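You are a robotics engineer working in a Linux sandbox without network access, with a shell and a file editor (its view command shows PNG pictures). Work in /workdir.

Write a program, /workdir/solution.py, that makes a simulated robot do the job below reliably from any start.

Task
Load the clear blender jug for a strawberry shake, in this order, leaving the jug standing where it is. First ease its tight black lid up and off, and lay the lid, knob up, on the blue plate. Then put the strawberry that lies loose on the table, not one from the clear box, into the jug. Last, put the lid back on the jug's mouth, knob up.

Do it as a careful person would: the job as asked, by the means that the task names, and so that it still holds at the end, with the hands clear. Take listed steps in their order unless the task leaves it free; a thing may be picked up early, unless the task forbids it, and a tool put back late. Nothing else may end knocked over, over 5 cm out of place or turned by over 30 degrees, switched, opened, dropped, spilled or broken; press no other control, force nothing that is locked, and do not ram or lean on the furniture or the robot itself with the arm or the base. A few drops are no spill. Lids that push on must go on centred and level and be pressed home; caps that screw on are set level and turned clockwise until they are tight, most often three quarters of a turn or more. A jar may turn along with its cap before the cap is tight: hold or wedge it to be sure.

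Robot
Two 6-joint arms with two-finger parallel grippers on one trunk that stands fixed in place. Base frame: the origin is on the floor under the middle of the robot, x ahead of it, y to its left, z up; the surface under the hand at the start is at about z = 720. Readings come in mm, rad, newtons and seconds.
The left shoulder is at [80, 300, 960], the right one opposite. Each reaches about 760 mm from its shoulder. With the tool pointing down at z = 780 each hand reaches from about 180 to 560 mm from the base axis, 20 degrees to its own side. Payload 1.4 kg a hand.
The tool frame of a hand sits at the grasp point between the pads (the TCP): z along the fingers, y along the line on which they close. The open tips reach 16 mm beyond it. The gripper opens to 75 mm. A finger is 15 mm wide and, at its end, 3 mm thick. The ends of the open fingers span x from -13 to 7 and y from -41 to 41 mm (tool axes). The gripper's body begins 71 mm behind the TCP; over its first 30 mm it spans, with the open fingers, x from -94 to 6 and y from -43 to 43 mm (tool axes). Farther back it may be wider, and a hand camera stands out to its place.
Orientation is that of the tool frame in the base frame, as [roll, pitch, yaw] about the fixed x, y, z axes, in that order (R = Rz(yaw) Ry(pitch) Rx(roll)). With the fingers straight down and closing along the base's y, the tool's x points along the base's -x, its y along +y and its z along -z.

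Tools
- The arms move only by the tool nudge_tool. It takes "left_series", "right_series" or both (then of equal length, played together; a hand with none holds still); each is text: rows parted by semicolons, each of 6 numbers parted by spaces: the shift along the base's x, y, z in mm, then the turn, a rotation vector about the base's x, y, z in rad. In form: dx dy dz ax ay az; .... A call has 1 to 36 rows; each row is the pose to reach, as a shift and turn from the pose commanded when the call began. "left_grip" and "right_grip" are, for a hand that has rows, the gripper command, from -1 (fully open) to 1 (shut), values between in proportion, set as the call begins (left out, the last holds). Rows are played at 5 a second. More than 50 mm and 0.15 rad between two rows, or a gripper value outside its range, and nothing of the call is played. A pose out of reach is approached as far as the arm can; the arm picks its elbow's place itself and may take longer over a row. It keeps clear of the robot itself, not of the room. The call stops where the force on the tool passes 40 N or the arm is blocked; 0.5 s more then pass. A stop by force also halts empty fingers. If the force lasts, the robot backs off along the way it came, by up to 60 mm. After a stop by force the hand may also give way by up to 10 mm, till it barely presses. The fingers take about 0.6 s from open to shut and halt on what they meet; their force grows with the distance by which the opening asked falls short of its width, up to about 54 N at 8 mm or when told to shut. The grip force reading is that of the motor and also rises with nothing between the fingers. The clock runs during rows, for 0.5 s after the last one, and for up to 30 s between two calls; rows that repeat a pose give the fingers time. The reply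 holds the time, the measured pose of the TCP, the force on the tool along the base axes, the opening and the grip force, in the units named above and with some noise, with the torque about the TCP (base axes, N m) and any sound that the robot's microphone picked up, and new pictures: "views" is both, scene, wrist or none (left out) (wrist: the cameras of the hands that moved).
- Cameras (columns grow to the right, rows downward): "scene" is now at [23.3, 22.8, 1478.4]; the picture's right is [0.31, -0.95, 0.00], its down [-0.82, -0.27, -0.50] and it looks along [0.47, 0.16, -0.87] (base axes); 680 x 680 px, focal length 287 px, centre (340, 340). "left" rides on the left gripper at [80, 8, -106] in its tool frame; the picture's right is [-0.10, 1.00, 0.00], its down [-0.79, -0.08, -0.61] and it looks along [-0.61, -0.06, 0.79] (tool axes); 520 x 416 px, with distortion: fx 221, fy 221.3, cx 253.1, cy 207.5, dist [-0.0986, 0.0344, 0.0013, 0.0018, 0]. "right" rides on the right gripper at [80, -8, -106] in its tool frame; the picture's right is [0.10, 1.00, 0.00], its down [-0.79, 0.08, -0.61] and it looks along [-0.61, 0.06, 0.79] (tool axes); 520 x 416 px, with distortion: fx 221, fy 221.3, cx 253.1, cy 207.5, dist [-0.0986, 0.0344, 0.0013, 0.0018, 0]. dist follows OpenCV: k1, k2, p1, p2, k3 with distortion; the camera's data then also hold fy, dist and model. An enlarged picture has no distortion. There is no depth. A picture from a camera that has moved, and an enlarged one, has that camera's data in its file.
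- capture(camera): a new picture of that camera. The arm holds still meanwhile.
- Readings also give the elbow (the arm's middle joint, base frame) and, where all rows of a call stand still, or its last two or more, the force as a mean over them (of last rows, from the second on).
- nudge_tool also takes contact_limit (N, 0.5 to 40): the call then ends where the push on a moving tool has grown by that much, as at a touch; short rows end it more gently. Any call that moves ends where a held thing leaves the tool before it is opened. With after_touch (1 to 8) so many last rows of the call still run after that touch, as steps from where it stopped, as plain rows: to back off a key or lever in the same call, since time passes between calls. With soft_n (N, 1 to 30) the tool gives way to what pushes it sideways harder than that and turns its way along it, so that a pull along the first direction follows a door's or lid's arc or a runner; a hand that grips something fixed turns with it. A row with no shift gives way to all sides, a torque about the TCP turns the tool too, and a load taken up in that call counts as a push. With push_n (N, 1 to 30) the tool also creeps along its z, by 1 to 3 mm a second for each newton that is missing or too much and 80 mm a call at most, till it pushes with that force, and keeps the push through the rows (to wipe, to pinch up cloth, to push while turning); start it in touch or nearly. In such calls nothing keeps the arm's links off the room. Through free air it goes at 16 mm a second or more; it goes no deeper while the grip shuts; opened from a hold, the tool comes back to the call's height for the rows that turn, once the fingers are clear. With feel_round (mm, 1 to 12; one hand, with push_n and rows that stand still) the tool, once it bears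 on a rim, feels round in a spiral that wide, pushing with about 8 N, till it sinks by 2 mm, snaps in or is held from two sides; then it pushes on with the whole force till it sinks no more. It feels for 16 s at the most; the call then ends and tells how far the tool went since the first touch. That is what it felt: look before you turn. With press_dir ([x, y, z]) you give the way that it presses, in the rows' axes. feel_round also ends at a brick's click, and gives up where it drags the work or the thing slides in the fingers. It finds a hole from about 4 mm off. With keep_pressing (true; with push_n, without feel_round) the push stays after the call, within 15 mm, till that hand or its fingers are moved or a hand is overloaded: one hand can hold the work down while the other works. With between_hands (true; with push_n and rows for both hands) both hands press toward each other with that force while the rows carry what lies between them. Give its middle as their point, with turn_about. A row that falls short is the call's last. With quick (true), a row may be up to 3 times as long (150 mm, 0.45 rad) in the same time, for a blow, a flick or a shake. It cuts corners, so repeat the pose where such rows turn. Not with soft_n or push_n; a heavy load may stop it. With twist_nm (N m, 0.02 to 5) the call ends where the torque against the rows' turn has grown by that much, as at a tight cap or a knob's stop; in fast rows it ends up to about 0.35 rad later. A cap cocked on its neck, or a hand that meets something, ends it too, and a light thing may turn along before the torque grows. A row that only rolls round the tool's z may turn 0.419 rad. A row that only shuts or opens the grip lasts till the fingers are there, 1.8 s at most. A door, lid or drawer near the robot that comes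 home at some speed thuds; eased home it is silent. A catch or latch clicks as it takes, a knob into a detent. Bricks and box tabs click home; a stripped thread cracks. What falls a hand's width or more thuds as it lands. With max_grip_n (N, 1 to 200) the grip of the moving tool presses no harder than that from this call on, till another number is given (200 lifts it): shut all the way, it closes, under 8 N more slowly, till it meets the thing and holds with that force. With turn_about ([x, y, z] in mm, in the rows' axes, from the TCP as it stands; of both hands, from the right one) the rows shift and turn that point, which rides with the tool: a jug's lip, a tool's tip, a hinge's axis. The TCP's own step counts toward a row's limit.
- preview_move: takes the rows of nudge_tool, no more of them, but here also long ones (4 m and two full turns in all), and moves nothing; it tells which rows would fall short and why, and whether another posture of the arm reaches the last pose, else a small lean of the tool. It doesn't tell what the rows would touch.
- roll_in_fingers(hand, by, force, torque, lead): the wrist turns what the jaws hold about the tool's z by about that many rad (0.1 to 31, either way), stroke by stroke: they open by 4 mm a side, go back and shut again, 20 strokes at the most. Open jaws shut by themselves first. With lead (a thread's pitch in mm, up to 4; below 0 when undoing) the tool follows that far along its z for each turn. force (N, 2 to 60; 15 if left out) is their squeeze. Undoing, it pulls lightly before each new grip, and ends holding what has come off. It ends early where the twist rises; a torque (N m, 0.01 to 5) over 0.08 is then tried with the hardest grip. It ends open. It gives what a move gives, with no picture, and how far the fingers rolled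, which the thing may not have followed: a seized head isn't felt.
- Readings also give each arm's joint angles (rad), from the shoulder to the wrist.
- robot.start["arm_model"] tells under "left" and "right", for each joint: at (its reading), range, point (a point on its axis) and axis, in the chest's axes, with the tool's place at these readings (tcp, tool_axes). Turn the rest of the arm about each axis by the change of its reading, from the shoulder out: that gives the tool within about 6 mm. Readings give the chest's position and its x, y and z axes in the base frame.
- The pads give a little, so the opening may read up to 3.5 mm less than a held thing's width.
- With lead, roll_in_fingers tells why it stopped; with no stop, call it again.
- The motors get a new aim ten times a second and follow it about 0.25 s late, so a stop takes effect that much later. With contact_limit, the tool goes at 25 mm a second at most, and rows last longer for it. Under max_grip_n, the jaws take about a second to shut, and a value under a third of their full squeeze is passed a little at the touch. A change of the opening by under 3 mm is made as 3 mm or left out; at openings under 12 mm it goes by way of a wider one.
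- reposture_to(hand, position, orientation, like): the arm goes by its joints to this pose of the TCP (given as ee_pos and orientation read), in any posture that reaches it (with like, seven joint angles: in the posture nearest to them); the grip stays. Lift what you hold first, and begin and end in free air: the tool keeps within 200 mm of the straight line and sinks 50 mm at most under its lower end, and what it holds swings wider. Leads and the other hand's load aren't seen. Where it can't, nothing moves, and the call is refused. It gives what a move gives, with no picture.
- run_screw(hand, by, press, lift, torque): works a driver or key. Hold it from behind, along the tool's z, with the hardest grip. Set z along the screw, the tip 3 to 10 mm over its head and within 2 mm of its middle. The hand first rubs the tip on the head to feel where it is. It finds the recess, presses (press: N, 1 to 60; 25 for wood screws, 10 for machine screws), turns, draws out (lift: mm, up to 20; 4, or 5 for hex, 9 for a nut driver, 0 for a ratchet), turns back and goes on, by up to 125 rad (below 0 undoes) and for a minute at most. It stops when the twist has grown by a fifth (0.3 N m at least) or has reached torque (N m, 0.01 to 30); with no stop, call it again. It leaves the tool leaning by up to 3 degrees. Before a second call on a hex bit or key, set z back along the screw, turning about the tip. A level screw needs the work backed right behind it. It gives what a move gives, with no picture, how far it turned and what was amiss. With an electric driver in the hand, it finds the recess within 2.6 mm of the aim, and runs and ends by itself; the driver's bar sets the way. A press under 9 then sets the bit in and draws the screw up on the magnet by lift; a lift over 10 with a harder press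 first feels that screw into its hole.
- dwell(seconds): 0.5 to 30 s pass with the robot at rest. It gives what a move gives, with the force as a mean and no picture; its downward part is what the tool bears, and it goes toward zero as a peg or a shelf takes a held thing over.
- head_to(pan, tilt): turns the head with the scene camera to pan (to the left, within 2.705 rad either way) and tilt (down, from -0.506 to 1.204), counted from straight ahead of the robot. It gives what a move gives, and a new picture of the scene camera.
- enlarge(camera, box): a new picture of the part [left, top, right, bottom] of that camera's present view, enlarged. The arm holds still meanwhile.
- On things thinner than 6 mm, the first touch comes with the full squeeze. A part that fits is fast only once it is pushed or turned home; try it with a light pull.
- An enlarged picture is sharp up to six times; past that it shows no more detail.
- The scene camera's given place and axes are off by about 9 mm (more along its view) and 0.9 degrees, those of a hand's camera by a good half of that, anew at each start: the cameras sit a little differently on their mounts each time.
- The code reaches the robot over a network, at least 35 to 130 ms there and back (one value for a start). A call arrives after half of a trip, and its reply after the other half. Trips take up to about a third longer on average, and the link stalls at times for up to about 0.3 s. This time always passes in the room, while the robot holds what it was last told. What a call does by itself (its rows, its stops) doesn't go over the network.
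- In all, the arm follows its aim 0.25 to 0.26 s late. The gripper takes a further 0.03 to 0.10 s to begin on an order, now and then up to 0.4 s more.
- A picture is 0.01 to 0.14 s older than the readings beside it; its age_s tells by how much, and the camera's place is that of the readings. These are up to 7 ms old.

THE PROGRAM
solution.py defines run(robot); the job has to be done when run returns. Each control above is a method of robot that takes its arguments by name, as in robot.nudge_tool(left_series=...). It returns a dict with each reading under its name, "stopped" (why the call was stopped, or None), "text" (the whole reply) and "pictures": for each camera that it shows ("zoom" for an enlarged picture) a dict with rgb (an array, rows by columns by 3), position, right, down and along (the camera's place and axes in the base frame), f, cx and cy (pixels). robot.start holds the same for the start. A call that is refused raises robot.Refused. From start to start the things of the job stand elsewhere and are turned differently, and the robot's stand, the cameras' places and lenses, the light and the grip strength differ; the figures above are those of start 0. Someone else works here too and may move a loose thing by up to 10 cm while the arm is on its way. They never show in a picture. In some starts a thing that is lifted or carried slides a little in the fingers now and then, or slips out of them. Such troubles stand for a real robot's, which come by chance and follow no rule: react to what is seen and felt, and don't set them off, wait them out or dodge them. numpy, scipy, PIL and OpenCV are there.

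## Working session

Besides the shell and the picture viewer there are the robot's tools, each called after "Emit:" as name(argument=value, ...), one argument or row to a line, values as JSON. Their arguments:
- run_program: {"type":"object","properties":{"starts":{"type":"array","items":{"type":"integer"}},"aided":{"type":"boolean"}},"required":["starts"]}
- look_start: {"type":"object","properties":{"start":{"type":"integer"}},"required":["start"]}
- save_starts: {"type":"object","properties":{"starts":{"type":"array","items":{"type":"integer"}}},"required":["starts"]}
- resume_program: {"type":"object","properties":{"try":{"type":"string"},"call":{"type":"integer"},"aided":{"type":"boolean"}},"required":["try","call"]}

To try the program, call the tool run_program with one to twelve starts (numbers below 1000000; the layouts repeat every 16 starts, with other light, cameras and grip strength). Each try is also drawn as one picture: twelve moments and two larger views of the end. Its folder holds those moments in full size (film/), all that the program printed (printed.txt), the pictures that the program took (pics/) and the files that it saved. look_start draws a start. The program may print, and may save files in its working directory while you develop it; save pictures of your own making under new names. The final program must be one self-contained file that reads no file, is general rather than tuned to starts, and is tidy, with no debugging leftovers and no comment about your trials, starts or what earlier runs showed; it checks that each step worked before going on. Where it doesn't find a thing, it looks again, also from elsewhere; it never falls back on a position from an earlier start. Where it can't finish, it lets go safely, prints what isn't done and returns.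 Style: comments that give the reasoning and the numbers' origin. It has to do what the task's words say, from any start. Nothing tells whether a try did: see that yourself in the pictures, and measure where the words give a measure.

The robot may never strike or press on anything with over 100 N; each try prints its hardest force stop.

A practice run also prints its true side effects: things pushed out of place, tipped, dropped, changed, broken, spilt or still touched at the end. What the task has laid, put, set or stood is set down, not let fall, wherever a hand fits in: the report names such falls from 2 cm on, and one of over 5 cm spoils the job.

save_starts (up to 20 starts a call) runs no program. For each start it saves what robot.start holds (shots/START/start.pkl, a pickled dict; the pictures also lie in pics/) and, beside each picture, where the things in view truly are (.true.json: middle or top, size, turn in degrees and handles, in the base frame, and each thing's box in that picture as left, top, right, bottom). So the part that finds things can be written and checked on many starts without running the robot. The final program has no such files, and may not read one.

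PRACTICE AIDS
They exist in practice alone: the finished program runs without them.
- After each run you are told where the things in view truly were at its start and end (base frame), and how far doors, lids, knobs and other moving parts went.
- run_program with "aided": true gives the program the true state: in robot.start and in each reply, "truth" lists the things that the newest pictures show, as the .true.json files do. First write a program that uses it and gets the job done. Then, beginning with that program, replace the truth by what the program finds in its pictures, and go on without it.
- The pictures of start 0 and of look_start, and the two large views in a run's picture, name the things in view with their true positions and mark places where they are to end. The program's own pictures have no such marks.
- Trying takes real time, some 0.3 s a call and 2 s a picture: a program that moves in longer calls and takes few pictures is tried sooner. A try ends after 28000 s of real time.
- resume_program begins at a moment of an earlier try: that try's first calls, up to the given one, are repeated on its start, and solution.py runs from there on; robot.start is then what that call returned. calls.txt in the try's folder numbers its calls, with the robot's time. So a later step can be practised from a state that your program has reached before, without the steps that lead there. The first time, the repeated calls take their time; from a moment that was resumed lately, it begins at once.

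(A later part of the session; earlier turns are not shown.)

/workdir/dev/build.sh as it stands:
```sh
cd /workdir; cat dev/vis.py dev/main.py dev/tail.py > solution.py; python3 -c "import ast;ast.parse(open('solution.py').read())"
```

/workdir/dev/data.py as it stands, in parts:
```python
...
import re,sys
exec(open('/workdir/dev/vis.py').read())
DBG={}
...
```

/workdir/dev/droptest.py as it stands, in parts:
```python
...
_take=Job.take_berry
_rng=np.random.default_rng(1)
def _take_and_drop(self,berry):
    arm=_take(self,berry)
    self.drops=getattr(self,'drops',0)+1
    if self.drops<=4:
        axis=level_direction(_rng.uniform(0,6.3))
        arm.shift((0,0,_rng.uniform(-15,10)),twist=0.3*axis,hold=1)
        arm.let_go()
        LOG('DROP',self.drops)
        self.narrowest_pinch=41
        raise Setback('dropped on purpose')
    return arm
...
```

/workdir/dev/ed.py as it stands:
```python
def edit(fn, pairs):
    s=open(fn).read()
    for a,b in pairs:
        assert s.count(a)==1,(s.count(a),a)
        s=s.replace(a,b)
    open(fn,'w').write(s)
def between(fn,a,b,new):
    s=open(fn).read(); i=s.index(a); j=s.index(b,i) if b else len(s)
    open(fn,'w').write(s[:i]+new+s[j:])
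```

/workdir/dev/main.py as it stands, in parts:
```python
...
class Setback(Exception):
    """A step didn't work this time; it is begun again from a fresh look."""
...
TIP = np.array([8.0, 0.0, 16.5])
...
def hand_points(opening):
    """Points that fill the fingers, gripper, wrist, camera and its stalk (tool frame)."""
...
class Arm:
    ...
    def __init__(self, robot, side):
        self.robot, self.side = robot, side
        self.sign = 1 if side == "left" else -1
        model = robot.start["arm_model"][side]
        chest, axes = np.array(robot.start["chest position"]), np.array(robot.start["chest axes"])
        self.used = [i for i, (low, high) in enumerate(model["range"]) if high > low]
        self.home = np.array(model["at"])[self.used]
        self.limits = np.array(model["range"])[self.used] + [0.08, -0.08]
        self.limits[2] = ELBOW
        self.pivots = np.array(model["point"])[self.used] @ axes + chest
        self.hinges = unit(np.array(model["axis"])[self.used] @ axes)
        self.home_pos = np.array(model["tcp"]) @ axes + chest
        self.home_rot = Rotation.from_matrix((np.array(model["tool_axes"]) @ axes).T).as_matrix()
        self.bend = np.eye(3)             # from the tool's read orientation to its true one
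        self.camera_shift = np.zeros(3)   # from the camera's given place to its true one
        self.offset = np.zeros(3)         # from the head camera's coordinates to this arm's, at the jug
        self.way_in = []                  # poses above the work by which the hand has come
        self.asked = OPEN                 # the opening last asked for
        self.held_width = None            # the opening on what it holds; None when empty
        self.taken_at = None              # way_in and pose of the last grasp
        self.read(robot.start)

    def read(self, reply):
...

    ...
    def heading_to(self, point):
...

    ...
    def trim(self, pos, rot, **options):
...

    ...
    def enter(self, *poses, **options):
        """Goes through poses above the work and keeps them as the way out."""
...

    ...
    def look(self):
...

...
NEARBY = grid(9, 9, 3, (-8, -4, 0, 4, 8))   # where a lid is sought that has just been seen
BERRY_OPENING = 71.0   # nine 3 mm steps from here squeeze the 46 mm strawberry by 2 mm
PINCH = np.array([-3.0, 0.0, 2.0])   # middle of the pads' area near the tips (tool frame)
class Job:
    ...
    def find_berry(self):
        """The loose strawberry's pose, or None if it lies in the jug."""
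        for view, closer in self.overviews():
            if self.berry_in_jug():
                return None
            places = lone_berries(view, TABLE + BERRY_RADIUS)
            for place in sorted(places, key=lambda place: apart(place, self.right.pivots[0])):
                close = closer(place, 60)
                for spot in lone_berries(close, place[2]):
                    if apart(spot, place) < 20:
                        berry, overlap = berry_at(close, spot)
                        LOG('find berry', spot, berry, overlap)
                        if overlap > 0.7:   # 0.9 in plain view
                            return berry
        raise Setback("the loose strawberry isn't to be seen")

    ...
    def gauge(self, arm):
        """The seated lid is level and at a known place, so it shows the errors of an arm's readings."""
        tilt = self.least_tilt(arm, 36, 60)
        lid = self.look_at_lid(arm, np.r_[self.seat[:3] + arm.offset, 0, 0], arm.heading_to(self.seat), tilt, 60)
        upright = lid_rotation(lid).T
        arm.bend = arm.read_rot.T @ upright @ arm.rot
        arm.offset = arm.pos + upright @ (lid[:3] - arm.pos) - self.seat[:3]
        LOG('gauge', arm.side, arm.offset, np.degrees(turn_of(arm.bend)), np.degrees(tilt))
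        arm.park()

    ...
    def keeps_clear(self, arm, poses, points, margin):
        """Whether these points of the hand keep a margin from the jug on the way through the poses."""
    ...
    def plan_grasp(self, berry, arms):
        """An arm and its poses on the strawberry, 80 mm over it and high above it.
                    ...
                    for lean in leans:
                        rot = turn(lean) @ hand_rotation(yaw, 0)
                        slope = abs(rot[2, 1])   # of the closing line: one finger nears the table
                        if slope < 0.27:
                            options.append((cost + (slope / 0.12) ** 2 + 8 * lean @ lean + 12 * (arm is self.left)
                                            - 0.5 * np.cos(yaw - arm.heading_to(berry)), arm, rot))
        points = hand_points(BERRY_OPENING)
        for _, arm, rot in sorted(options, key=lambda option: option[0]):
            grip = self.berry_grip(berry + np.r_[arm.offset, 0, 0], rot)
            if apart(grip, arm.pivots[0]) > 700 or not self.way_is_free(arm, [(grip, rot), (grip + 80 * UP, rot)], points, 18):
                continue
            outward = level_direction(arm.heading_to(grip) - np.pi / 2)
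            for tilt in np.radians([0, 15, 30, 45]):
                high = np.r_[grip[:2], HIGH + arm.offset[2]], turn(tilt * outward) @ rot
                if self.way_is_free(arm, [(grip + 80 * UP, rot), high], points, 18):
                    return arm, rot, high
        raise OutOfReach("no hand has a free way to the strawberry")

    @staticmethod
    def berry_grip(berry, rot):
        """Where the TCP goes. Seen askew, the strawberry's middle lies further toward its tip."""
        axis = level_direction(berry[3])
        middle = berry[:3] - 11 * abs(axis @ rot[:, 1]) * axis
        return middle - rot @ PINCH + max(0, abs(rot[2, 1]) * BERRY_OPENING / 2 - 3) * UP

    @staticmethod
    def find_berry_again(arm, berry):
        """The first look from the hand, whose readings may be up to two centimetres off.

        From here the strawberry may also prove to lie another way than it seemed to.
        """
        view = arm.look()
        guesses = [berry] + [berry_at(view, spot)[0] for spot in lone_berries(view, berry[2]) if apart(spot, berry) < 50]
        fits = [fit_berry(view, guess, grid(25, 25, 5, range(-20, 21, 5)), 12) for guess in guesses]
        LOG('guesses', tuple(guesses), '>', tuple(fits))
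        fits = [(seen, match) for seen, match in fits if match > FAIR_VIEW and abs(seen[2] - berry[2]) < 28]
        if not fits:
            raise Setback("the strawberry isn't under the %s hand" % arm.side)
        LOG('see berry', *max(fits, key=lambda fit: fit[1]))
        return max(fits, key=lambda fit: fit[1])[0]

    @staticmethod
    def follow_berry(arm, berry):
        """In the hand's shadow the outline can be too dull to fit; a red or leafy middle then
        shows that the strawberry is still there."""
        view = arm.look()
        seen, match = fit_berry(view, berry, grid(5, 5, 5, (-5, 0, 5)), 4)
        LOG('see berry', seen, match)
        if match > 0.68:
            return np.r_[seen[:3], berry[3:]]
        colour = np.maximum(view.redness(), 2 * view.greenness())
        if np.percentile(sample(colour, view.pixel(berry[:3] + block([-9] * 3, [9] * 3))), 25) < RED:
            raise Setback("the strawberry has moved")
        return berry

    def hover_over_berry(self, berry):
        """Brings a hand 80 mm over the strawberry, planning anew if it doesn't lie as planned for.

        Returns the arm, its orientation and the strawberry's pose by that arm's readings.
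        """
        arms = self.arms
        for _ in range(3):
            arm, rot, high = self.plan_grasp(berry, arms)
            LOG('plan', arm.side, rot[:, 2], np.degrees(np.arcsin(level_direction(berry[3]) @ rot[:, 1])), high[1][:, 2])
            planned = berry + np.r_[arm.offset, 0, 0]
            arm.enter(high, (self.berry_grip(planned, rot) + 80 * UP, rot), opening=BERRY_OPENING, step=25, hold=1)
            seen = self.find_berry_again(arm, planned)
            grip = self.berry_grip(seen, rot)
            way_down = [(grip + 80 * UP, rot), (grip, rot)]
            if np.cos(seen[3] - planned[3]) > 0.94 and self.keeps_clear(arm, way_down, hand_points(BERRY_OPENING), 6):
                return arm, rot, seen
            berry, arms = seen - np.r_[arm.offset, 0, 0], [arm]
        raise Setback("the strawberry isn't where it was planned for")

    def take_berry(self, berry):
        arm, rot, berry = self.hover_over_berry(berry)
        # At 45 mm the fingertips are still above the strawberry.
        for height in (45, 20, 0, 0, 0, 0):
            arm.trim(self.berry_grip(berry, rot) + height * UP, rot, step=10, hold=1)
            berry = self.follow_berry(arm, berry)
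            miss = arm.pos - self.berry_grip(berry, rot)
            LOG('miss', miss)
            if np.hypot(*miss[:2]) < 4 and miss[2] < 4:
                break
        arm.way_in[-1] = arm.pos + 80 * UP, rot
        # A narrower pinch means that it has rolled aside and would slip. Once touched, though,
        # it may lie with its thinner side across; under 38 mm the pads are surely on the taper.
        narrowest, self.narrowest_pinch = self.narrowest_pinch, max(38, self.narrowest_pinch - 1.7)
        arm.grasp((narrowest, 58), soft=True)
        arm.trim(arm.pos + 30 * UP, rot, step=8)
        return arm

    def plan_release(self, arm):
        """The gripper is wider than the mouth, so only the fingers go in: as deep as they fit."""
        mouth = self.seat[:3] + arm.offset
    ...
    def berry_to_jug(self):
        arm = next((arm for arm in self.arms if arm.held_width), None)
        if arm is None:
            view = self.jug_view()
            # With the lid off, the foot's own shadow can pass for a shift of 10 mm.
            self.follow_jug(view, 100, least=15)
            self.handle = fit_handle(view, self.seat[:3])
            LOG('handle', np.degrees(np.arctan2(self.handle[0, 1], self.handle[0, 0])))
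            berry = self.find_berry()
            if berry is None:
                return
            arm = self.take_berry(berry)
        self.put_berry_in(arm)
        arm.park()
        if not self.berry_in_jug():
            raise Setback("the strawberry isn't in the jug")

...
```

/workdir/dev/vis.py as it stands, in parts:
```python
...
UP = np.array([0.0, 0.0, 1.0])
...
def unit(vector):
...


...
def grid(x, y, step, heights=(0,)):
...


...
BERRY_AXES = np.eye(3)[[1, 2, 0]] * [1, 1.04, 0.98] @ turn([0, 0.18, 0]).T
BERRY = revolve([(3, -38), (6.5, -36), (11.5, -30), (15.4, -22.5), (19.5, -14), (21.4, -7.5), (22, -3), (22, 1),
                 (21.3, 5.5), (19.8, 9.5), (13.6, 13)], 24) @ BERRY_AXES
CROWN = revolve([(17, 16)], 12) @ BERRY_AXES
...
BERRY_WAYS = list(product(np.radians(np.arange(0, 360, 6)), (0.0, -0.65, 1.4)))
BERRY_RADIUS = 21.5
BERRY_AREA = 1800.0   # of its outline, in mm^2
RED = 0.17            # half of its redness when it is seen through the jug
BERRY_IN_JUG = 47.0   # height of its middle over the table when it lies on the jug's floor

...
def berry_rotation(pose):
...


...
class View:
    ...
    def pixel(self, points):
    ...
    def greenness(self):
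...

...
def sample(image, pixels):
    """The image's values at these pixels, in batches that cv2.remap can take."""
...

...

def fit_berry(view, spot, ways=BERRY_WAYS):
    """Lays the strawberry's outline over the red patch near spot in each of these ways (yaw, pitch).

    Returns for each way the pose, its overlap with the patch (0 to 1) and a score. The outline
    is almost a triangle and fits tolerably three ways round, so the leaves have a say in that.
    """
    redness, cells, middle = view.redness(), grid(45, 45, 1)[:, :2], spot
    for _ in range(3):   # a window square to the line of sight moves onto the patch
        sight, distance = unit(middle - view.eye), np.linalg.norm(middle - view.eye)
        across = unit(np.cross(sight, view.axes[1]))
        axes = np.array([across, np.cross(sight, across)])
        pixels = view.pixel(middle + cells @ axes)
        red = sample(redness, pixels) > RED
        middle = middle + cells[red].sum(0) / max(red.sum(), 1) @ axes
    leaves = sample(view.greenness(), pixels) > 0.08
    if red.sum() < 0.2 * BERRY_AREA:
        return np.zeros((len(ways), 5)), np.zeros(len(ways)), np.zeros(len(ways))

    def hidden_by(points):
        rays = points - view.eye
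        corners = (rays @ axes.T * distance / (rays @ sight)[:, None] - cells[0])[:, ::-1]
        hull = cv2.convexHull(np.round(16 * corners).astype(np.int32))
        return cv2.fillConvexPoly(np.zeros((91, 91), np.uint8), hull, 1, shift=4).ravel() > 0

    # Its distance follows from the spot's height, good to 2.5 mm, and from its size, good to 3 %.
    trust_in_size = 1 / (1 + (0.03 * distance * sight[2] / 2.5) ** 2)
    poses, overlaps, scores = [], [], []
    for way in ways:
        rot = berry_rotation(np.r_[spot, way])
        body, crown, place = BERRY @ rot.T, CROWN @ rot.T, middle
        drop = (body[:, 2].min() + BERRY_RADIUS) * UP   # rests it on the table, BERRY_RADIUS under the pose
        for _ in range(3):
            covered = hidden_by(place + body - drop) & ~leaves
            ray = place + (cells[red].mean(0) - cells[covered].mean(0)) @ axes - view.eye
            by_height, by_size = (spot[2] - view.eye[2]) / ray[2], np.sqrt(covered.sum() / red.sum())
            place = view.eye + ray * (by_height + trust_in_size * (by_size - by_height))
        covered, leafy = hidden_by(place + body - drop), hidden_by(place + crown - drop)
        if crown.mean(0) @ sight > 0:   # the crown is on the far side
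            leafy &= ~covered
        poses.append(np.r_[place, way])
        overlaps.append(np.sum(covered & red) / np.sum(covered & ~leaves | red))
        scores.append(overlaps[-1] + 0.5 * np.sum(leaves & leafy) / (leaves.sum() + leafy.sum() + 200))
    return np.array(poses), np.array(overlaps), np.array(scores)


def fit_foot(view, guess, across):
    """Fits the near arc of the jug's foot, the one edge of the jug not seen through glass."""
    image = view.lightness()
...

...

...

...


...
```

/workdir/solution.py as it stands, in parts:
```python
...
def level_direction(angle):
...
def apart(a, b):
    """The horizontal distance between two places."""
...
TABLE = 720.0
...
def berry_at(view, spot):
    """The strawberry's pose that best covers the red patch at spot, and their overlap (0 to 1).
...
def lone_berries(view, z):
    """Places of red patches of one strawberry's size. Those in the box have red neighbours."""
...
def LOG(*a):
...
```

View /tmp/m.png

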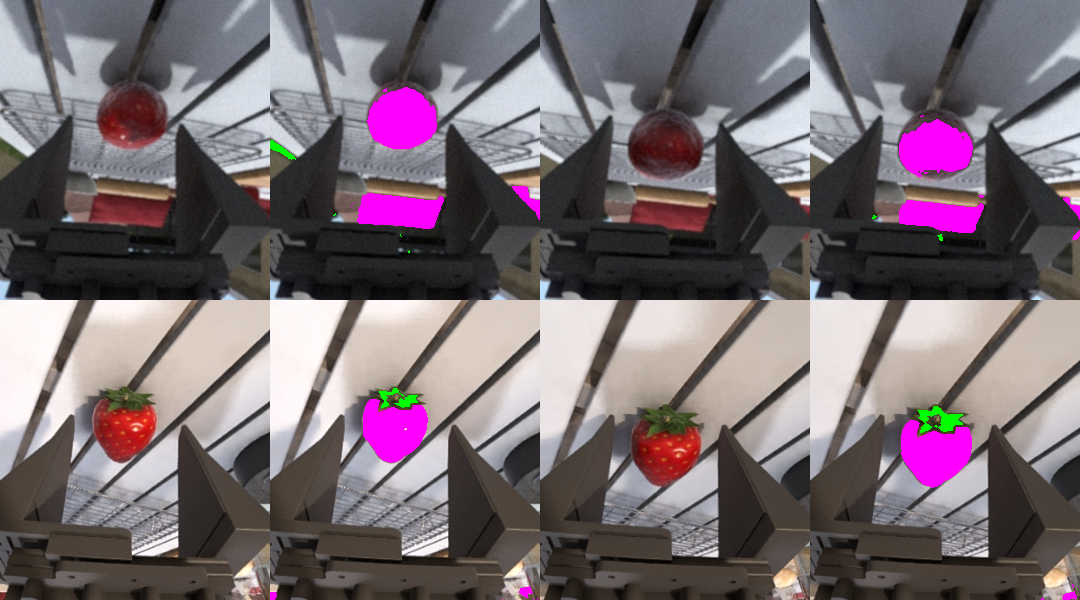

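```bash
cd /workdir; python3 - <<'EOF'
import sys; sys.path.insert(0,'dev')
from ed import *
between('dev/vis.py','def fit_berry(','def fit_foot(','''def fit_berry(view, spot, ways=BERRY_WAYS):
    """Lays the strawberry's outline over the red patch near spot in each of these ways (yaw, pitch).

    Returns for each way the pose, its overlap with the patch (0 to 1) and a score. The outline
    is almost a triangle and fits tolerably three ways round, so the leaves have a say in that.
    """
    redness, cells, middle = view.redness(), grid(45, 45, 1)[:, :2], spot
    nearness = np.exp(-np.sum(cells ** 2, 1) / 25 ** 2)
    for _ in range(3):   # a window square to the line of sight moves onto the nearest patch
        sight, distance = unit(middle - view.eye), np.linalg.norm(middle - view.eye)
        across = unit(np.cross(sight, view.axes[1]))
        axes = np.array([across, np.cross(sight, across)])
        pixels = view.pixel(middle + cells @ axes)
        patches = cv2.connectedComponents((sample(redness, pixels) > DULL_RED).astype(np.uint8).reshape(91, 91))[1].ravel()
        red = patches == 1 + np.argmax(np.bincount(patches, nearness, minlength=2)[1:])
        middle = middle + cells[red].sum(0) / max(red.sum(), 1) @ axes
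    leaves = sample(view.greenness(), pixels) > 0.08
    if red.sum() < 0.2 * BERRY_AREA:
        return np.zeros((len(ways), 5)), np.zeros(len(ways)), np.zeros(len(ways))

    def hidden_by(points):
        rays = points - view.eye
        corners = (rays @ axes.T * distance / (rays @ sight)[:, None] - cells[0])[:, ::-1]
        hull = cv2.convexHull(np.round(16 * corners).astype(np.int32))
        return cv2.fillConvexPoly(np.zeros((91, 91), np.uint8), hull, 1, shift=4).ravel() > 0

    # Its distance follows from the spot's height, good to 2.5 mm, and from its size, good to 3 %.
    trust_in_size = 1 / (1 + (0.03 * distance * sight[2] / 2.5) ** 2)
    poses, overlaps, scores = [], [], []
    for way in ways:
        rot = berry_rotation(np.r_[spot, way])
        body, crown, place = BERRY @ rot.T, CROWN @ rot.T, middle
        drop = (body[:, 2].min() + BERRY_RADIUS) * UP   # rests it on the table, BERRY_RADIUS under the pose
        for _ in range(5):
            covered, leafy = hidden_by(place + body - drop), hidden_by(place + crown - drop)
            if crown.mean(0) @ sight > 0:   # the crown is on the far side
                leafy &= ~covered
            bare = covered & (red | ~(leaves | leafy))
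            ray = place + (cells[red].mean(0) - cells[bare].mean(0)) @ axes - view.eye
            by_height, by_size = (spot[2] - view.eye[2]) / ray[2], np.sqrt(bare.sum() / red.sum())
            place = view.eye + ray * (by_height + trust_in_size * (by_size - by_height))
        poses.append(np.r_[place, way])
        overlaps.append(np.sum(covered & red) / np.sum(covered & ~leaves | red))
        scores.append(overlaps[-1] + 0.5 * np.sum(leaves & leafy) / (leaves.sum() + leafy.sum() + 200))
    return np.array(poses), np.array(overlaps), np.array(scores)


''')
edit('dev/vis.py',[('BERRY_IN_JUG = 47.0','DULL_RED = 0.11       # of its shaded underside, which mirrors the table\nBERRY_IN_JUG = 47.0')])
EOF
cd dev; python3 t15.py 2>&1 | cut -c1-200 | grep -v "^04"
```

```text
   #68 tNone dyaw -1 pitch 0: (0.6,-0.2,0.2)0.96 (-0.2,-0.2,-0.5)0.94 (0.5,-0.2,0.4)0.93 (1.2,-0.1,0.2)0.92
   #69 tNone dyaw 2 pitch 0: (2.0,0.2,-5.5)0.95 (0.8,0.2,-1.5)0.96 (-0.5,0.1,0.1)0.96 (0.5,0.1,-0.5)0.96
   #71 tNone dyaw 0 pitch 0: (-2.3,-0.3,-3.7)0.91 (-3.3,-0.3,-4.4)0.90 (-2.6,-0.4,-2.7)0.89 (-2.0,-0.3,-1.7)0.88
   #69 tNone dyaw -2 pitch 0: (1.7,-0.0,-4.4)0.95
   #70 tNone dyaw 4 pitch 0: (2.3,0.5,-5.8)0.96 (1.7,0.6,-4.0)0.96 (0.8,0.5,-1.5)0.96 (0.9,0.4,-1.1)0.95
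   #69 tNone dyaw 1 pitch 0: (-0.7,0.0,-1.0)0.94 (-0.4,0.1,-0.3)0.94 (0.2,0.0,-0.1)0.92 (0.1,0.2,0.3)0.91
   #71 tNone dyaw 3 pitch 0: (2.3,0.4,-2.2)0.95 (2.4,0.2,-1.6)0.95 (-0.6,1.1,0.2)0.93 (7.3,0.8,-1.7)0.86
   #85 tNone dyaw 0 pitch 0: (2.6,0.5,-7.7)0.92 (1.9,0.2,-4.4)0.93 (1.4,0.6,-2.4)0.96 (-0.3,0.0,0.2)0.97 (-0.2,-0.0,0.3)0.97
   #68 tNone dyaw -0 pitch 0: (1.8,-0.1,-2.8)0.96 (1.6,-0.2,-2.1)0.96 (0.8,-0.2,-1.0)0.97 (0.4,-0.2,-0.6)0.97
   #69 tNone dyaw 2 pitch 0: (-0.2,0.3,-1.4)0.94 (-1.3,0.2,-2.6)0.92 (-1.4,0.2,-2.1)0.92 (-1.4,0.3,-2.4)0.91 (-0.7,0.3,-1.2)0.91
   #68 tNone dyaw -5 pitch 0: (2.6,-0.0,-6.2)0.92 (2.7,0.0,-5.0)0.93 (1.6,-0.6,-2.3)0.94 (0.6,-0.7,-0.5)0.95
   #69 t0 dyaw -3 pitch 0: (0.0,0.0,0.0)0.94 (0.0,1.7,-0.4)0.94 (0.5,-0.1,-0.3)0.94 (-0.2,-0.7,-0.7)0.92 
   #111 t54 dyaw 1 pitch -37: (0.0,0.0,0.0)0.80 (0.7,-1.6,2.5)0.84
   #69 t0 head -2/0/0.95 dyaw -2 pitch 0: (0.0,0.0,0.0)0.91 (0.7,0.4,-0.3)0.90 (0.4,-0.1,-0.1)0.89 (-0.5,-0.6,-0.7)0.88
   #70 t0 head -2/0/0.95 dyaw -2 pitch 0: (0.0,0.0,0.0)0.95 (-1.9,0.4,-0.2)0.95 (-0.1,0.1,-0.8)0.96 (0.0,0.6,-0.6)0.95 
   #103 t89 head 16/-37/0.91 dyaw 16 pitch -37: (0.0,0.0,0.0)0.93 (-3.2,0.9,-0.8)0.92 (-0.8,0.2,-1.3)0.91 (0.4,0.6,-1.1)0.90 (-0.7,0.4,-0.5)0.90 (-0.1,0.2,-0.6)0.90 (0.0,0.4,-0.2)0.90 
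   #147 t89 head 16/-37/0.92 dyaw 16 pitch -37: (0.0,0.0,0.0)0.92 (-1.2,0.8,-0.7)0.92 (-0.5,0.3,-0.8)0.90 (0.9,0.5,-1.3)0.89 
   #189 t54 head -9/-37/0.95 dyaw -9 pitch -37: (0.0,0.0,0.0)0.94 (-1.5,-1.0,0.0)0.94 (-0.5,0.2,-0.7)0.93 (0.1,0.1,-0.8)0.92 
   #362 t54 head -8/-37/0.95 dyaw -8 pitch -37: (0.0,0.0,0.0)0.94 (-1.2,-0.9,-0.1)0.93 (-1.0,0.1,-0.4)0.94 (-0.1,0.1,-1.2)0.91 
   #449 t40 head -21/0/0.95 dyaw -9 pitch 0: (0.0,0.0,0.0)0.94 (-2.0,-1.7,-0.1)0.94 (-1.9,0.3,-0.7)0.92 (-0.1,0.4,-0.3)0.91
   #70 t0 head -5/0/0.92 dyaw -5 pitch 0: (0.0,0.0,0.0)0.95 (1.3,-1.2,-0.9)0.94 (1.7,1.2,-0.8)0.91 (2.6,1.4,-0.2)0.92 (2.5,1.4,0.1)0.91 (-1.3,-0.4,-0.5)0.89 
   #113 t36 head 0/-37/0.95 dyaw 0 pitch -37: (0.0,0.0,0.0)0.88 (5.2,2.3,-2.5)0.84 (1.8,1.1,-0.5)0.82 (-0.0,0.2,0.2)0.82 (1.6,0.7,0.1)0.83 (0.7,-0.2,0.3)0.84 (-10.5,-18.7,2.1)0.81 
   #141 t54 head 8/-37/0.91 dyaw 8 pitch -37: (0.0,0.0,0.0)0.82
   #70 t0 dyaw -2 pitch 0: (0.0,0.0,0.0)0.95 (-0.1,1.0,-0.2)0.95 (4.6,0.8,-0.7)0.94 (6.1,-0.0,-1.1)0.87 
   #101 t54 dyaw -15 pitch -37: (0.0,0.0,0.0)0.92 (-1.1,-1.8,-0.4)0.92 (-0.2,0.1,-1.0)0.92 (4.0,1.3,-0.8)0.92 (0.0,0.3,-0.2)0.91 (-0.4,-0.0,0.2)0.91 (0.1,0.6,-0.1)0.92 
   #207 t89 dyaw 13 pitch -37: (0.0,0.0,0.0)0.90 (-1.3,1.1,-1.0)0.88 (-0.9,1.9,-1.1)0.87 (-0.6,2.0,-0.5)0.87 (0.1,-0.1,-0.2)0.87 (0.0,-0.3,-0.0)0.87 (0.4,-0.3,-0.2)0.87
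   #68 t0 head -3/0/0.94 dyaw -3 pitch 0: (0.0,-0.0,0.0)0.92 (-0.9,0.6,0.3)0.92 (-0.5,2.7,-0.8)0.96 (0.0,1.1,-0.8)0.97 (2.0,1.0,0.1)0.97 
   #116 t54 head -5/-37/0.82 dyaw -5 pitch -37: (0.0,-0.0,0.0)0.93 
   #271 t83 head -147/80/0.96 dyaw 15 pitch -37: (0.0,-0.0,0.0)0.94 (-0.9,0.7,0.0)0.96 (0.1,0.4,-0.1)0.92 (-0.5,0.5,-0.3)0.87 
   #338 t83 head -137/80/0.97 dyaw 7 pitch -37: (0.0,-0.0,0.0)0.93 (-0.3,0.4,-0.0)0.95 (-0.5,0.3,-0.1)0.91 (-0.2,0.5,-0.6)0.86
```

```bash
cd /workdir; python3 - <<'EOF'
import sys; sys.path.insert(0,'dev')
from ed import *
edit('dev/vis.py',[('''            by_height, by_size = (spot[2] - view.eye[2]) / ray[2], np.sqrt(bare.sum() / red.sum())
            place = view.eye + ray * (by_height + trust_in_size * (by_size - by_height))
''','''            by_height, by_width = (spot[2] - view.eye[2]) / ray[2], np.ptp(cells[covered, 0]) / np.ptp(cells[red, 0])
            place = view.eye + ray * (by_height + trust_in_width * (by_width - by_height))
'''),('''and from its size, good to 3 %.
    trust_in_size =''','''and from its width, good to 3 %.
    trust_in_width =''')])
EOF
cd dev; python3 t15.py 2>&1 | cut -c1-200 | grep -v "^04"
```

```text
   #68 tNone dyaw -1 pitch 0: (0.9,-0.3,0.8)0.96 (-0.3,-0.2,-0.8)0.95 (1.0,-0.2,1.1)0.93 (2.2,-0.0,1.3)0.91
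   #69 tNone dyaw 2 pitch 0: (2.4,0.3,-6.7)0.95 (1.3,0.2,-2.5)0.95 (-0.6,0.2,0.0)0.96 (1.3,0.2,-1.7)0.96
   #71 tNone dyaw 0 pitch 0: (-2.2,-0.3,-3.6)0.91 (-4.1,-0.4,-5.4)0.90 (-2.6,-0.4,-2.7)0.89 (-0.6,-0.3,-0.9)0.87
   #69 tNone dyaw -2 pitch 0: (1.9,0.0,-5.2)0.95
   #70 tNone dyaw -2 pitch 0: (2.4,0.1,-6.4)0.95 (2.2,0.2,-5.0)0.96 (0.8,-0.1,-1.7)0.97 (1.1,-0.2,-1.2)0.97
   #69 tNone dyaw 1 pitch 0: (-0.6,0.0,-0.9)0.94 (-1.0,0.1,-1.0)0.94 (-0.2,0.0,-0.4)0.92 (-0.3,0.1,-0.1)0.92
   #71 tNone dyaw 3 pitch 0: (3.8,0.5,-3.5)0.95 (3.9,0.4,-2.6)0.96 (-5.4,1.0,2.0)0.93 (-2.4,0.6,0.8)0.85
   #85 tNone dyaw 0 pitch 0: (2.9,0.5,-8.3)0.92 (1.9,0.2,-4.2)0.93 (1.8,0.7,-3.2)0.96 (0.6,0.1,-0.8)0.97 (-0.1,0.2,-0.1)0.97
   #68 tNone dyaw -0 pitch 0: (2.0,-0.1,-3.2)0.96 (2.1,-0.2,-2.6)0.96 (1.0,-0.2,-1.3)0.96 (0.9,-0.1,-1.1)0.96
   #69 tNone dyaw 2 pitch 0: (-0.4,0.2,-1.8)0.94 (-1.6,0.2,-3.0)0.92 (-1.6,0.1,-2.5)0.91 (-1.6,0.2,-2.5)0.91 (0.6,0.5,0.1)0.90
   #68 tNone dyaw 1 pitch 0: (3.0,0.4,-7.3)0.92 (2.5,0.4,-4.6)0.94 (1.3,-0.1,-2.0)0.97 (0.8,-0.0,-0.8)0.97
   #69 t0 dyaw -3 pitch 0: (0.0,0.0,0.0)0.94 (0.1,1.7,-0.3)0.94 (1.1,-0.1,0.6)0.94 (0.4,-0.6,-0.1)0.91 
   #111 t54 dyaw 7 pitch -37: (0.0,0.0,0.0)0.79 (0.5,-2.0,2.0)0.82
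   #69 t0 head -2/0/0.95 dyaw -2 pitch 0: (0.0,0.0,0.0)0.90 (0.3,0.4,-0.8)0.89 (0.8,-0.0,0.3)0.89 (0.0,-0.6,-0.3)0.88
   #70 t0 head -2/0/0.95 dyaw -2 pitch 0: (0.0,0.0,0.0)0.94 (-1.3,0.5,-1.6)0.94 (-0.1,0.1,-0.5)0.96 (-0.2,0.6,-0.0)0.96 
   #103 t89 head 16/-37/0.91 dyaw 16 pitch -37: (0.0,0.0,0.0)0.93 (-2.9,0.9,-0.9)0.92 (0.1,-0.1,-1.5)0.92 (0.6,0.5,-1.1)0.93 (-0.8,0.6,0.0)0.92 (-0.3,0.3,-0.6)0.92 (0.7,0.3,-0.3)0.92 
   #147 t89 head 16/-37/0.92 dyaw 16 pitch -37: (0.0,0.0,0.0)0.92 (-0.3,0.7,-1.2)0.93 (0.4,-0.1,-1.1)0.92 (1.5,0.2,-1.4)0.91 
   #189 t54 head -9/-37/0.95 dyaw -9 pitch -37: (0.0,0.0,0.0)0.94 (-1.4,-0.9,0.0)0.94 (0.0,0.3,-1.3)0.93 (0.0,0.1,-0.6)0.92 
   #362 t54 head -8/-37/0.95 dyaw -8 pitch -37: (0.0,0.0,0.0)0.94 (-0.4,-0.7,-1.7)0.92 (-1.5,0.0,0.8)0.93 (1.2,0.3,-2.6)0.91 
   #449 t40 head -21/0/0.95 dyaw -15 pitch 0: (0.0,0.0,0.0)0.91 (-1.7,-1.8,-0.1)0.91 (-2.0,0.1,-0.2)0.90 (1.7,0.4,-2.4)0.88
   #70 t0 head -5/0/0.92 dyaw -5 pitch 0: (0.0,0.0,0.0)0.95 (1.6,-1.0,-0.3)0.94 (2.0,1.2,-0.7)0.90 (2.2,1.3,-0.7)0.92 (2.7,1.4,0.5)0.90 (-2.0,-0.5,-1.4)0.88 
   #113 t36 head 0/-37/0.95 dyaw 0 pitch -37: (0.0,0.0,0.0)0.88 (4.7,2.1,-3.2)0.84 (3.3,1.7,1.9)0.82 (-0.2,0.1,0.0)0.82 (2.0,1.1,0.8)0.81 (0.3,-0.6,-0.3)0.83 (-10.8,-18.6,1.9)0.81 
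   #141 t54 head 8/-37/0.91 dyaw 8 pitch -37: (0.0,0.0,0.0)0.82
   #70 t0 dyaw -2 pitch 0: (0.0,0.0,0.0)0.95 (-1.0,1.2,0.5)0.96 (3.8,0.6,-0.3)0.94 (-2.8,-0.4,0.8)0.84 
   #101 t54 dyaw -15 pitch -37: (0.0,0.0,0.0)0.92 (1.1,-1.2,-1.3)0.92 (-0.2,0.1,-1.0)0.93 (5.6,2.0,-0.5)0.92 (-1.8,-0.7,0.7)0.93 (-0.8,-0.0,0.2)0.92 (0.7,0.8,-0.3)0.93 
   #207 t89 dyaw 13 pitch -37: (0.0,0.0,0.0)0.91 (0.5,1.2,-3.2)0.91 (1.2,2.3,-2.0)0.90 (-1.4,1.9,0.5)0.90 (-0.2,-0.0,-0.1)0.90 (0.4,-0.2,-0.1)0.90 (0.5,-0.3,-0.3)0.90
   #68 t0 head -3/0/0.94 dyaw -3 pitch 0: (0.0,-0.0,0.0)0.91 (-1.3,0.5,1.1)0.92 (-0.1,2.9,-1.7)0.95 (-0.4,0.9,0.0)0.97 (1.6,1.0,0.5)0.96 
   #116 t54 head -5/-37/0.82 dyaw -5 pitch -37: (0.0,-0.0,0.0)0.93 
   #271 t83 head -147/80/0.96 dyaw 9 pitch -37: (0.0,-0.0,0.0)0.94 (-1.4,0.5,-0.7)0.95 (-0.8,0.3,-1.2)0.91 (-1.9,0.2,-2.0)0.87 
   #338 t83 head -149/80/0.96 dyaw 7 pitch -37: (0.0,-0.0,0.0)0.93 (-1.1,0.1,-1.5)0.95 (-0.2,0.5,0.6)0.91 (-2.3,0.2,-3.2)0.87
```

```bash
cd /workdir; python3 - <<'EOF'
import sys; sys.path.insert(0,'dev')
from ed import *
edit('dev/main.py',[
('''        self.way_in = []  ''','''        self.droop = 0.0                  # by how much a level hand would be lower than it is read to be
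        self.way_in = []  '''),
('''        """The loose strawberry's pose, or None if it lies in the jug."""
''','''        """The loose strawberry's pose and the scores of all ways it could lie; None if it is in the jug."""
'''),
('''                close = closer(place, 60)
                for spot in lone_berries(close, place[2]):
                    if apart(spot, place) < 20:
                        berry, overlap = berry_at(close, spot)
                        LOG('find berry', spot, berry, overlap)
                        if overlap > 0.7:   # 0.9 in plain view
                            return berry
''','''                poses, overlaps, scores = fit_berry(closer(place, 60), place)
                best = np.argmax(scores)
                LOG('find berry', place, poses[best], overlaps[best])
                if overlaps[best] > BERRY_OVERLAP:
                    return poses[best], scores
'''),
('''        LOG('gauge',''','''        # An error of height comes from the wrist's pitch, so it grows with the hand's tilt.
        arm.droop = arm.offset[2] / np.sin(tilt)
        LOG('gauge','''),
('''BERRY_OPENING = 71.0 ''','''BERRY_OVERLAP = 0.7    # it is 0.8 from the leaves' side and over 0.9 from any other
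BERRY_OPENING = 71.0 '''),
('''            grip = self.berry_grip(berry + np.r_[arm.offset, 0, 0], rot)
            if apart''','''            grip = self.berry_grip(self.berry_for(arm, rot, berry), rot)
            if apart'''),
('''            berry = self.find_berry()
            if berry is None:
                return
            arm = self.take_berry(berry)
''','''            found = self.find_berry()
            if found is None:
                return
            arm = self.take_berry(*found)
'''),
])
between('dev/main.py','''    @staticmethod
    def berry_grip''','''        arm.way_in[-1] = arm.pos + 80''','''    @staticmethod
    def berry_for(arm, rot, berry):
        """The strawberry's pose by an arm's readings when its hand is turned that way.

        The arm's links sag by 3 mm more than its motors tell.
        """
        height = TABLE + BERRY_RADIUS + 3 + arm.droop * rot[:, 2] @ level_direction(arm.heading_to(berry))
        return np.r_[berry[:2] + arm.offset[:2], height, berry[3:]]

    @staticmethod
    def berry_axis(berry):
        """The level part of the direction from its tip to its leaves."""
        return berry_rotation(berry) @ BERRY_AXES[2] * [1, 1, 0]

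    def berry_grip(self, berry, rot):
        """Where the TCP goes, with the fingertips 5 mm or more over the table.

        A pinch toward the leaves would tip the strawberry over, so it is 3 mm toward the tip
        from the widest ring, and more if askew, since the middle is then further that way.
        """
        axis = self.berry_axis(berry)
        grip = berry[:3] - (3 + 8 * abs(axis @ rot[:, 1])) * axis - rot @ PINCH
        tips = grip + np.array([[x, y, TIP[2]] for x in (-3, 9) for y in (-36, 36)]) @ rot.T
        return grip + max(0, berry[2] - BERRY_RADIUS + 5 - tips[:, 2].min()) * UP

    def hover_over_berry(self, berry, scores):
        """Brings a hand 80 mm over the strawberry, planning anew if it doesn't lie as planned for.

        One view can leave two ways of lying open, so the scores of all views are added up.
        Returns the arm, its orientation and the strawberry's pose by that arm's readings.
        """
        arms = self.arms
        for _ in range(3):
            arm, rot, high = self.plan_grasp(berry, arms)
            LOG('plan', arm.side, rot[:, 2], np.degrees(np.arcsin(level_direction(berry[3]) @ rot[:, 1])), high[1][:, 2])
            planned = self.berry_for(arm, rot, berry)
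            arm.enter(high, (self.berry_grip(planned, rot) + 80 * UP, rot), opening=BERRY_OPENING, step=25, hold=1)
            poses, overlaps, new_scores = fit_berry(arm.look(), planned[:3])
            scores = scores + new_scores
            best = np.argmax(scores)
            seen = poses[best]
            LOG('see berry', seen, overlaps[best], 'planned', planned, 'behind', new_scores.max() - new_scores[best])
            if overlaps[best] < BERRY_OVERLAP or new_scores[best] < new_scores.max() - 0.12:
                raise Setback("the strawberry has moved")
            grip = self.berry_grip(seen, rot)
            skew, planned_skew = (abs(self.berry_axis(pose) @ rot[:, 1]) for pose in (seen, planned))
            if skew < planned_skew + 0.25 and apart(seen, planned) < 35 and self.keeps_clear(
                    arm, [(grip + 80 * UP, rot), (grip, rot)], hand_points(BERRY_OPENING), 6):
                return arm, rot, np.r_[seen[:2], planned[2], seen[3:]]
            berry, arms = seen - np.r_[arm.offset, 0, 0], [arm]
        raise Setback("the strawberry isn't where it was planned for")

    def take_berry(self, berry, scores):
        arm, rot, berry = self.hover_over_berry(berry, scores)
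        level = berry[2]
        # At 45 mm the fingertips are still above the strawberry.
        for height in (45, 20, 0, 0, 0, 0, 0):
            arm.trim(self.berry_grip(berry, rot) + height * UP, rot, step=10, hold=1)
            (seen,), (overlap,), _ = fit_berry(arm.look(), np.r_[berry[:2], level], [berry[3:]])
            LOG('see berry', seen, overlap)
            if overlap < BERRY_OVERLAP or apart(seen, berry) > 14:
                raise Setback("the strawberry has moved")
            berry = seen
            miss = arm.pos - self.berry_grip(berry, rot)
            LOG('miss', miss, 'across', miss @ rot[:, 1])
            # Off centre, the finger that touches first rolls the strawberry away.
            if abs(miss @ rot[:, 1]) < 2 and np.hypot(*miss[:2]) < 4 and abs(miss[2]) < 3.5:
                break
''')
s=open('dev/droptest.py').read().replace('(self,berry)','(self,*a)').replace('_take(self,*a)','_take(self,*a)')
open('dev/droptest.py','w').write(s)
EOF
cat dev/droptest.py | head -8; sh dev/build.sh; cat dev/droptest.py >> solution.py; python3 -m pyflakes solution.py 2>&1 | head
```

```text
# ---- development only: drop the strawberry on purpose, to practise finding it again
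_take=Job.take_berry
_rng=np.random.default_rng(1)
def _take_and_drop(self,*a):
    arm=_take(self,*a)
    self.drops=getattr(self,'drops',0)+1
    if self.drops<=4:
python3.13: No module named pyflakes
```

Emit:
run_program(
  starts=[44,46,50,41,43,49],
  aided=true,
)

```text
start 44: the program ran to its end; ended at 346 s after 314 calls; force stops 0; side effects: none; picture: runs/050_start44/film.png
truly, at the start (base frame, mm): blender lid middle [453.0, -8.0, 932.0], turned -10.0 degrees; side plate middle [518.0, 296.0, 730.0], turned 93.0 degrees; strawberry middle [547.0, -236.0, 742.0], turned 92.0 degrees; blender jug middle [478.0, -13.0, 823.0], turned -10.0 degrees; dough ball middle [755.0, 232.0, 753.0]; pastry board middle [750.0, 230.0, 728.0], turned -88.0 degrees
truly, at the end (base frame, mm): blender lid middle [453.0, -9.0, 932.0], turned -12.0 degrees; side plate middle [518.0, 296.0, 730.0], turned 93.0 degrees; strawberry middle [467.0, 17.0, 766.0], turned 155.0 degrees; blender jug middle [478.0, -13.0, 823.0], turned -10.0 degrees
Setback: dropped on purpose
Setback: dropped on purpose
Setback: dropped on purpose
Setback: dropped on purpose
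Done: the strawberry is in the jug and the lid is back on.

start 46: the program ran to its end; ended at 263 s after 251 calls; force stops 0; side effects: none; picture: runs/050_start46/film.png
truly, at the start (base frame, mm): blender lid middle [482.0, -12.0, 932.0], turned -93.0 degrees; side plate middle [481.0, 291.0, 730.0], turned 121.0 degrees; strawberry middle [503.0, -352.0, 742.0], turned -127.0 degrees; blender jug middle [481.0, -37.0, 823.0], turned -93.0 degrees; dough ball middle [755.0, 182.0, 753.0]; pastry board middle [750.0, 180.0, 728.0], turned -88.0 degrees; glass measuring jug middle [665.0, 643.0, 779.0], turned -33.0 degrees
truly, at the end (base frame, mm): blender lid middle [479.0, 291.0, 746.0], turned -57.0 degrees; side plate middle [481.0, 291.0, 730.0], turned 121.0 degrees; strawberry middle [513.0, -346.0, 735.0], turned -151.0 degrees; blender jug middle [481.0, -37.0, 823.0], turned -93.0 degrees
Setback: dropped on purpose
Setback: the strawberry has moved
Setback: the strawberry has moved
Setback: the strawberry has moved
Setback: the strawberry has moved
Setback: the strawberry has moved
Setback: the strawberry has moved
Setback: the strawberry has moved
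Setback: the strawberry has moved
Setback: the strawberry has moved
Not done: putting the strawberry into the jug; putting the lid back on

start 50: the program ran to its end; ended at 323 s after 281 calls; force stops 0; side effects: none; picture: runs/050_start50/film.png
truly, at the start (base frame, mm): blender lid middle [630.0, 50.0, 932.0], turned -90.0 degrees; side plate middle [529.0, 426.0, 730.0], turned 124.0 degrees; strawberry middle [520.0, -188.0, 742.0], turned 99.0 degrees; blender jug middle [630.0, 25.0, 823.0], turned -90.0 degrees; dough ball middle [805.0, 282.0, 753.0]; pastry board middle [800.0, 280.0, 728.0], turned -88.0 degrees
truly, at the end (base frame, mm): blender lid middle [529.0, 425.0, 746.0], turned -52.0 degrees; side plate middle [529.0, 426.0, 730.0], turned 124.0 degrees; strawberry middle [548.0, -197.0, 738.0], turned 89.0 degrees; blender jug middle [630.0, 25.0, 823.0], turned -90.0 degrees
Setback: dropped on purpose
Setback: dropped on purpose
Setback: the strawberry has moved
Setback: the strawberry has moved
Setback: the strawberry has moved
Setback: the strawberry has moved
Setback: the strawberry has moved
Setback: the strawberry has moved
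Setback: the strawberry has moved
Setback: the strawberry has moved
Not done: putting the strawberry into the jug; putting the lid back on

start 41: the program ran to its end; ended at 271 s after 250 calls; force stops 0; side effects: none; picture: runs/050_start41/film.png
truly, at the start (base frame, mm): blender lid middle [487.0, -119.0, 932.0], turned -174.0 degrees; side plate middle [491.0, 169.0, 730.0], turned -157.0 degrees; strawberry middle [462.0, -290.0, 742.0], turned -171.0 degrees; blender jug middle [462.0, -122.0, 823.0], turned -174.0 degrees; dough ball middle [755.0, 182.0, 753.0]; pastry board middle [750.0, 180.0, 728.0], turned -88.0 degrees; glass measuring jug middle [665.0, 643.0, 779.0], turned -33.0 degrees
truly, at the end (base frame, mm): blender lid middle [491.0, 166.0, 746.0], turned -150.0 degrees; side plate middle [491.0, 169.0, 730.0], turned -157.0 degrees; strawberry middle [459.0, -256.0, 738.0], turned -161.0 degrees; blender jug middle [462.0, -122.0, 823.0], turned -174.0 degrees
Setback: dropped on purpose
Setback: the strawberry has moved
Setback: the strawberry has moved
Setback: dropped on purpose
Setback: the strawberry has moved
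Setback: the strawberry has moved
Setback: the strawberry has moved
Setback: the strawberry has moved
Setback: the strawberry has moved
Setback: the strawberry has moved
Not done: putting the strawberry into the jug; putting the lid back on

start 43: the program ran to its end; ended at 270 s after 230 calls; force stops 0; side effects: none; picture: runs/050_start43/film.png
truly, at the start (base frame, mm): blender lid middle [522.0, -53.0, 932.0], turned -167.0 degrees; side plate middle [482.0, 311.0, 730.0], turned -180.0 degrees; strawberry middle [559.0, -233.0, 742.0], turned -154.0 degrees; blender jug middle [498.0, -59.0, 823.0], turned -167.0 degrees; dough ball middle [805.0, 232.0, 753.0]; pastry board middle [800.0, 230.0, 728.0], turned -88.0 degrees
truly, at the end (base frame, mm): blender lid middle [480.0, 309.0, 746.0], turned -129.0 degrees; side plate middle [482.0, 311.0, 730.0], turned -180.0 degrees; strawberry middle [573.0, -228.0, 735.0], turned -158.0 degrees; blender jug middle [498.0, -59.0, 823.0], turned -167.0 degrees
Setback: dropped on purpose
Setback: the strawberry has moved
Setback: the strawberry has moved
Setback: the strawberry has moved
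Setback: the strawberry has moved
Setback: the strawberry has moved
Setback: the strawberry has moved
Setback: the strawberry has moved
Setback: the strawberry has moved
Setback: the strawberry has moved
Not done: putting the strawberry into the jug; putting the lid back on

start 49: the program ran to its end; ended at 356 s after 309 calls; force stops 0; side effects: none; picture: runs/050_start49/film.png
truly, at the start (base frame, mm): blender lid middle [518.0, 47.0, 932.0], turned 112.0 degrees; side plate middle [487.0, 416.0, 730.0], turned 113.0 degrees; strawberry middle [615.0, -133.0, 742.0], turned 8.0 degrees; blender jug middle [509.0, 70.0, 823.0], turned 112.0 degrees; dough ball middle [805.0, 282.0, 753.0]; pastry board middle [800.0, 280.0, 728.0], turned -88.0 degrees
truly, at the end (base frame, mm): blender lid middle [487.0, 415.0, 746.0], turned 155.0 degrees; side plate middle [487.0, 416.0, 730.0], turned 112.0 degrees; strawberry middle [567.0, -157.0, 740.0], turned -73.0 degrees; blender jug middle [509.0, 70.0, 823.0], turned 112.0 degrees
Setback: dropped on purpose
Setback: dropped on purpose
Setback: dropped on purpose
Setback: the strawberry has moved
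Setback: the strawberry has moved
Setback: the strawberry has moved
Setback: the strawberry has moved
Setback: the strawberry has moved
Setback: the strawberry has moved
Setback: the strawberry has moved
Not done: putting the strawberry into the jug; putting the lid back on
```

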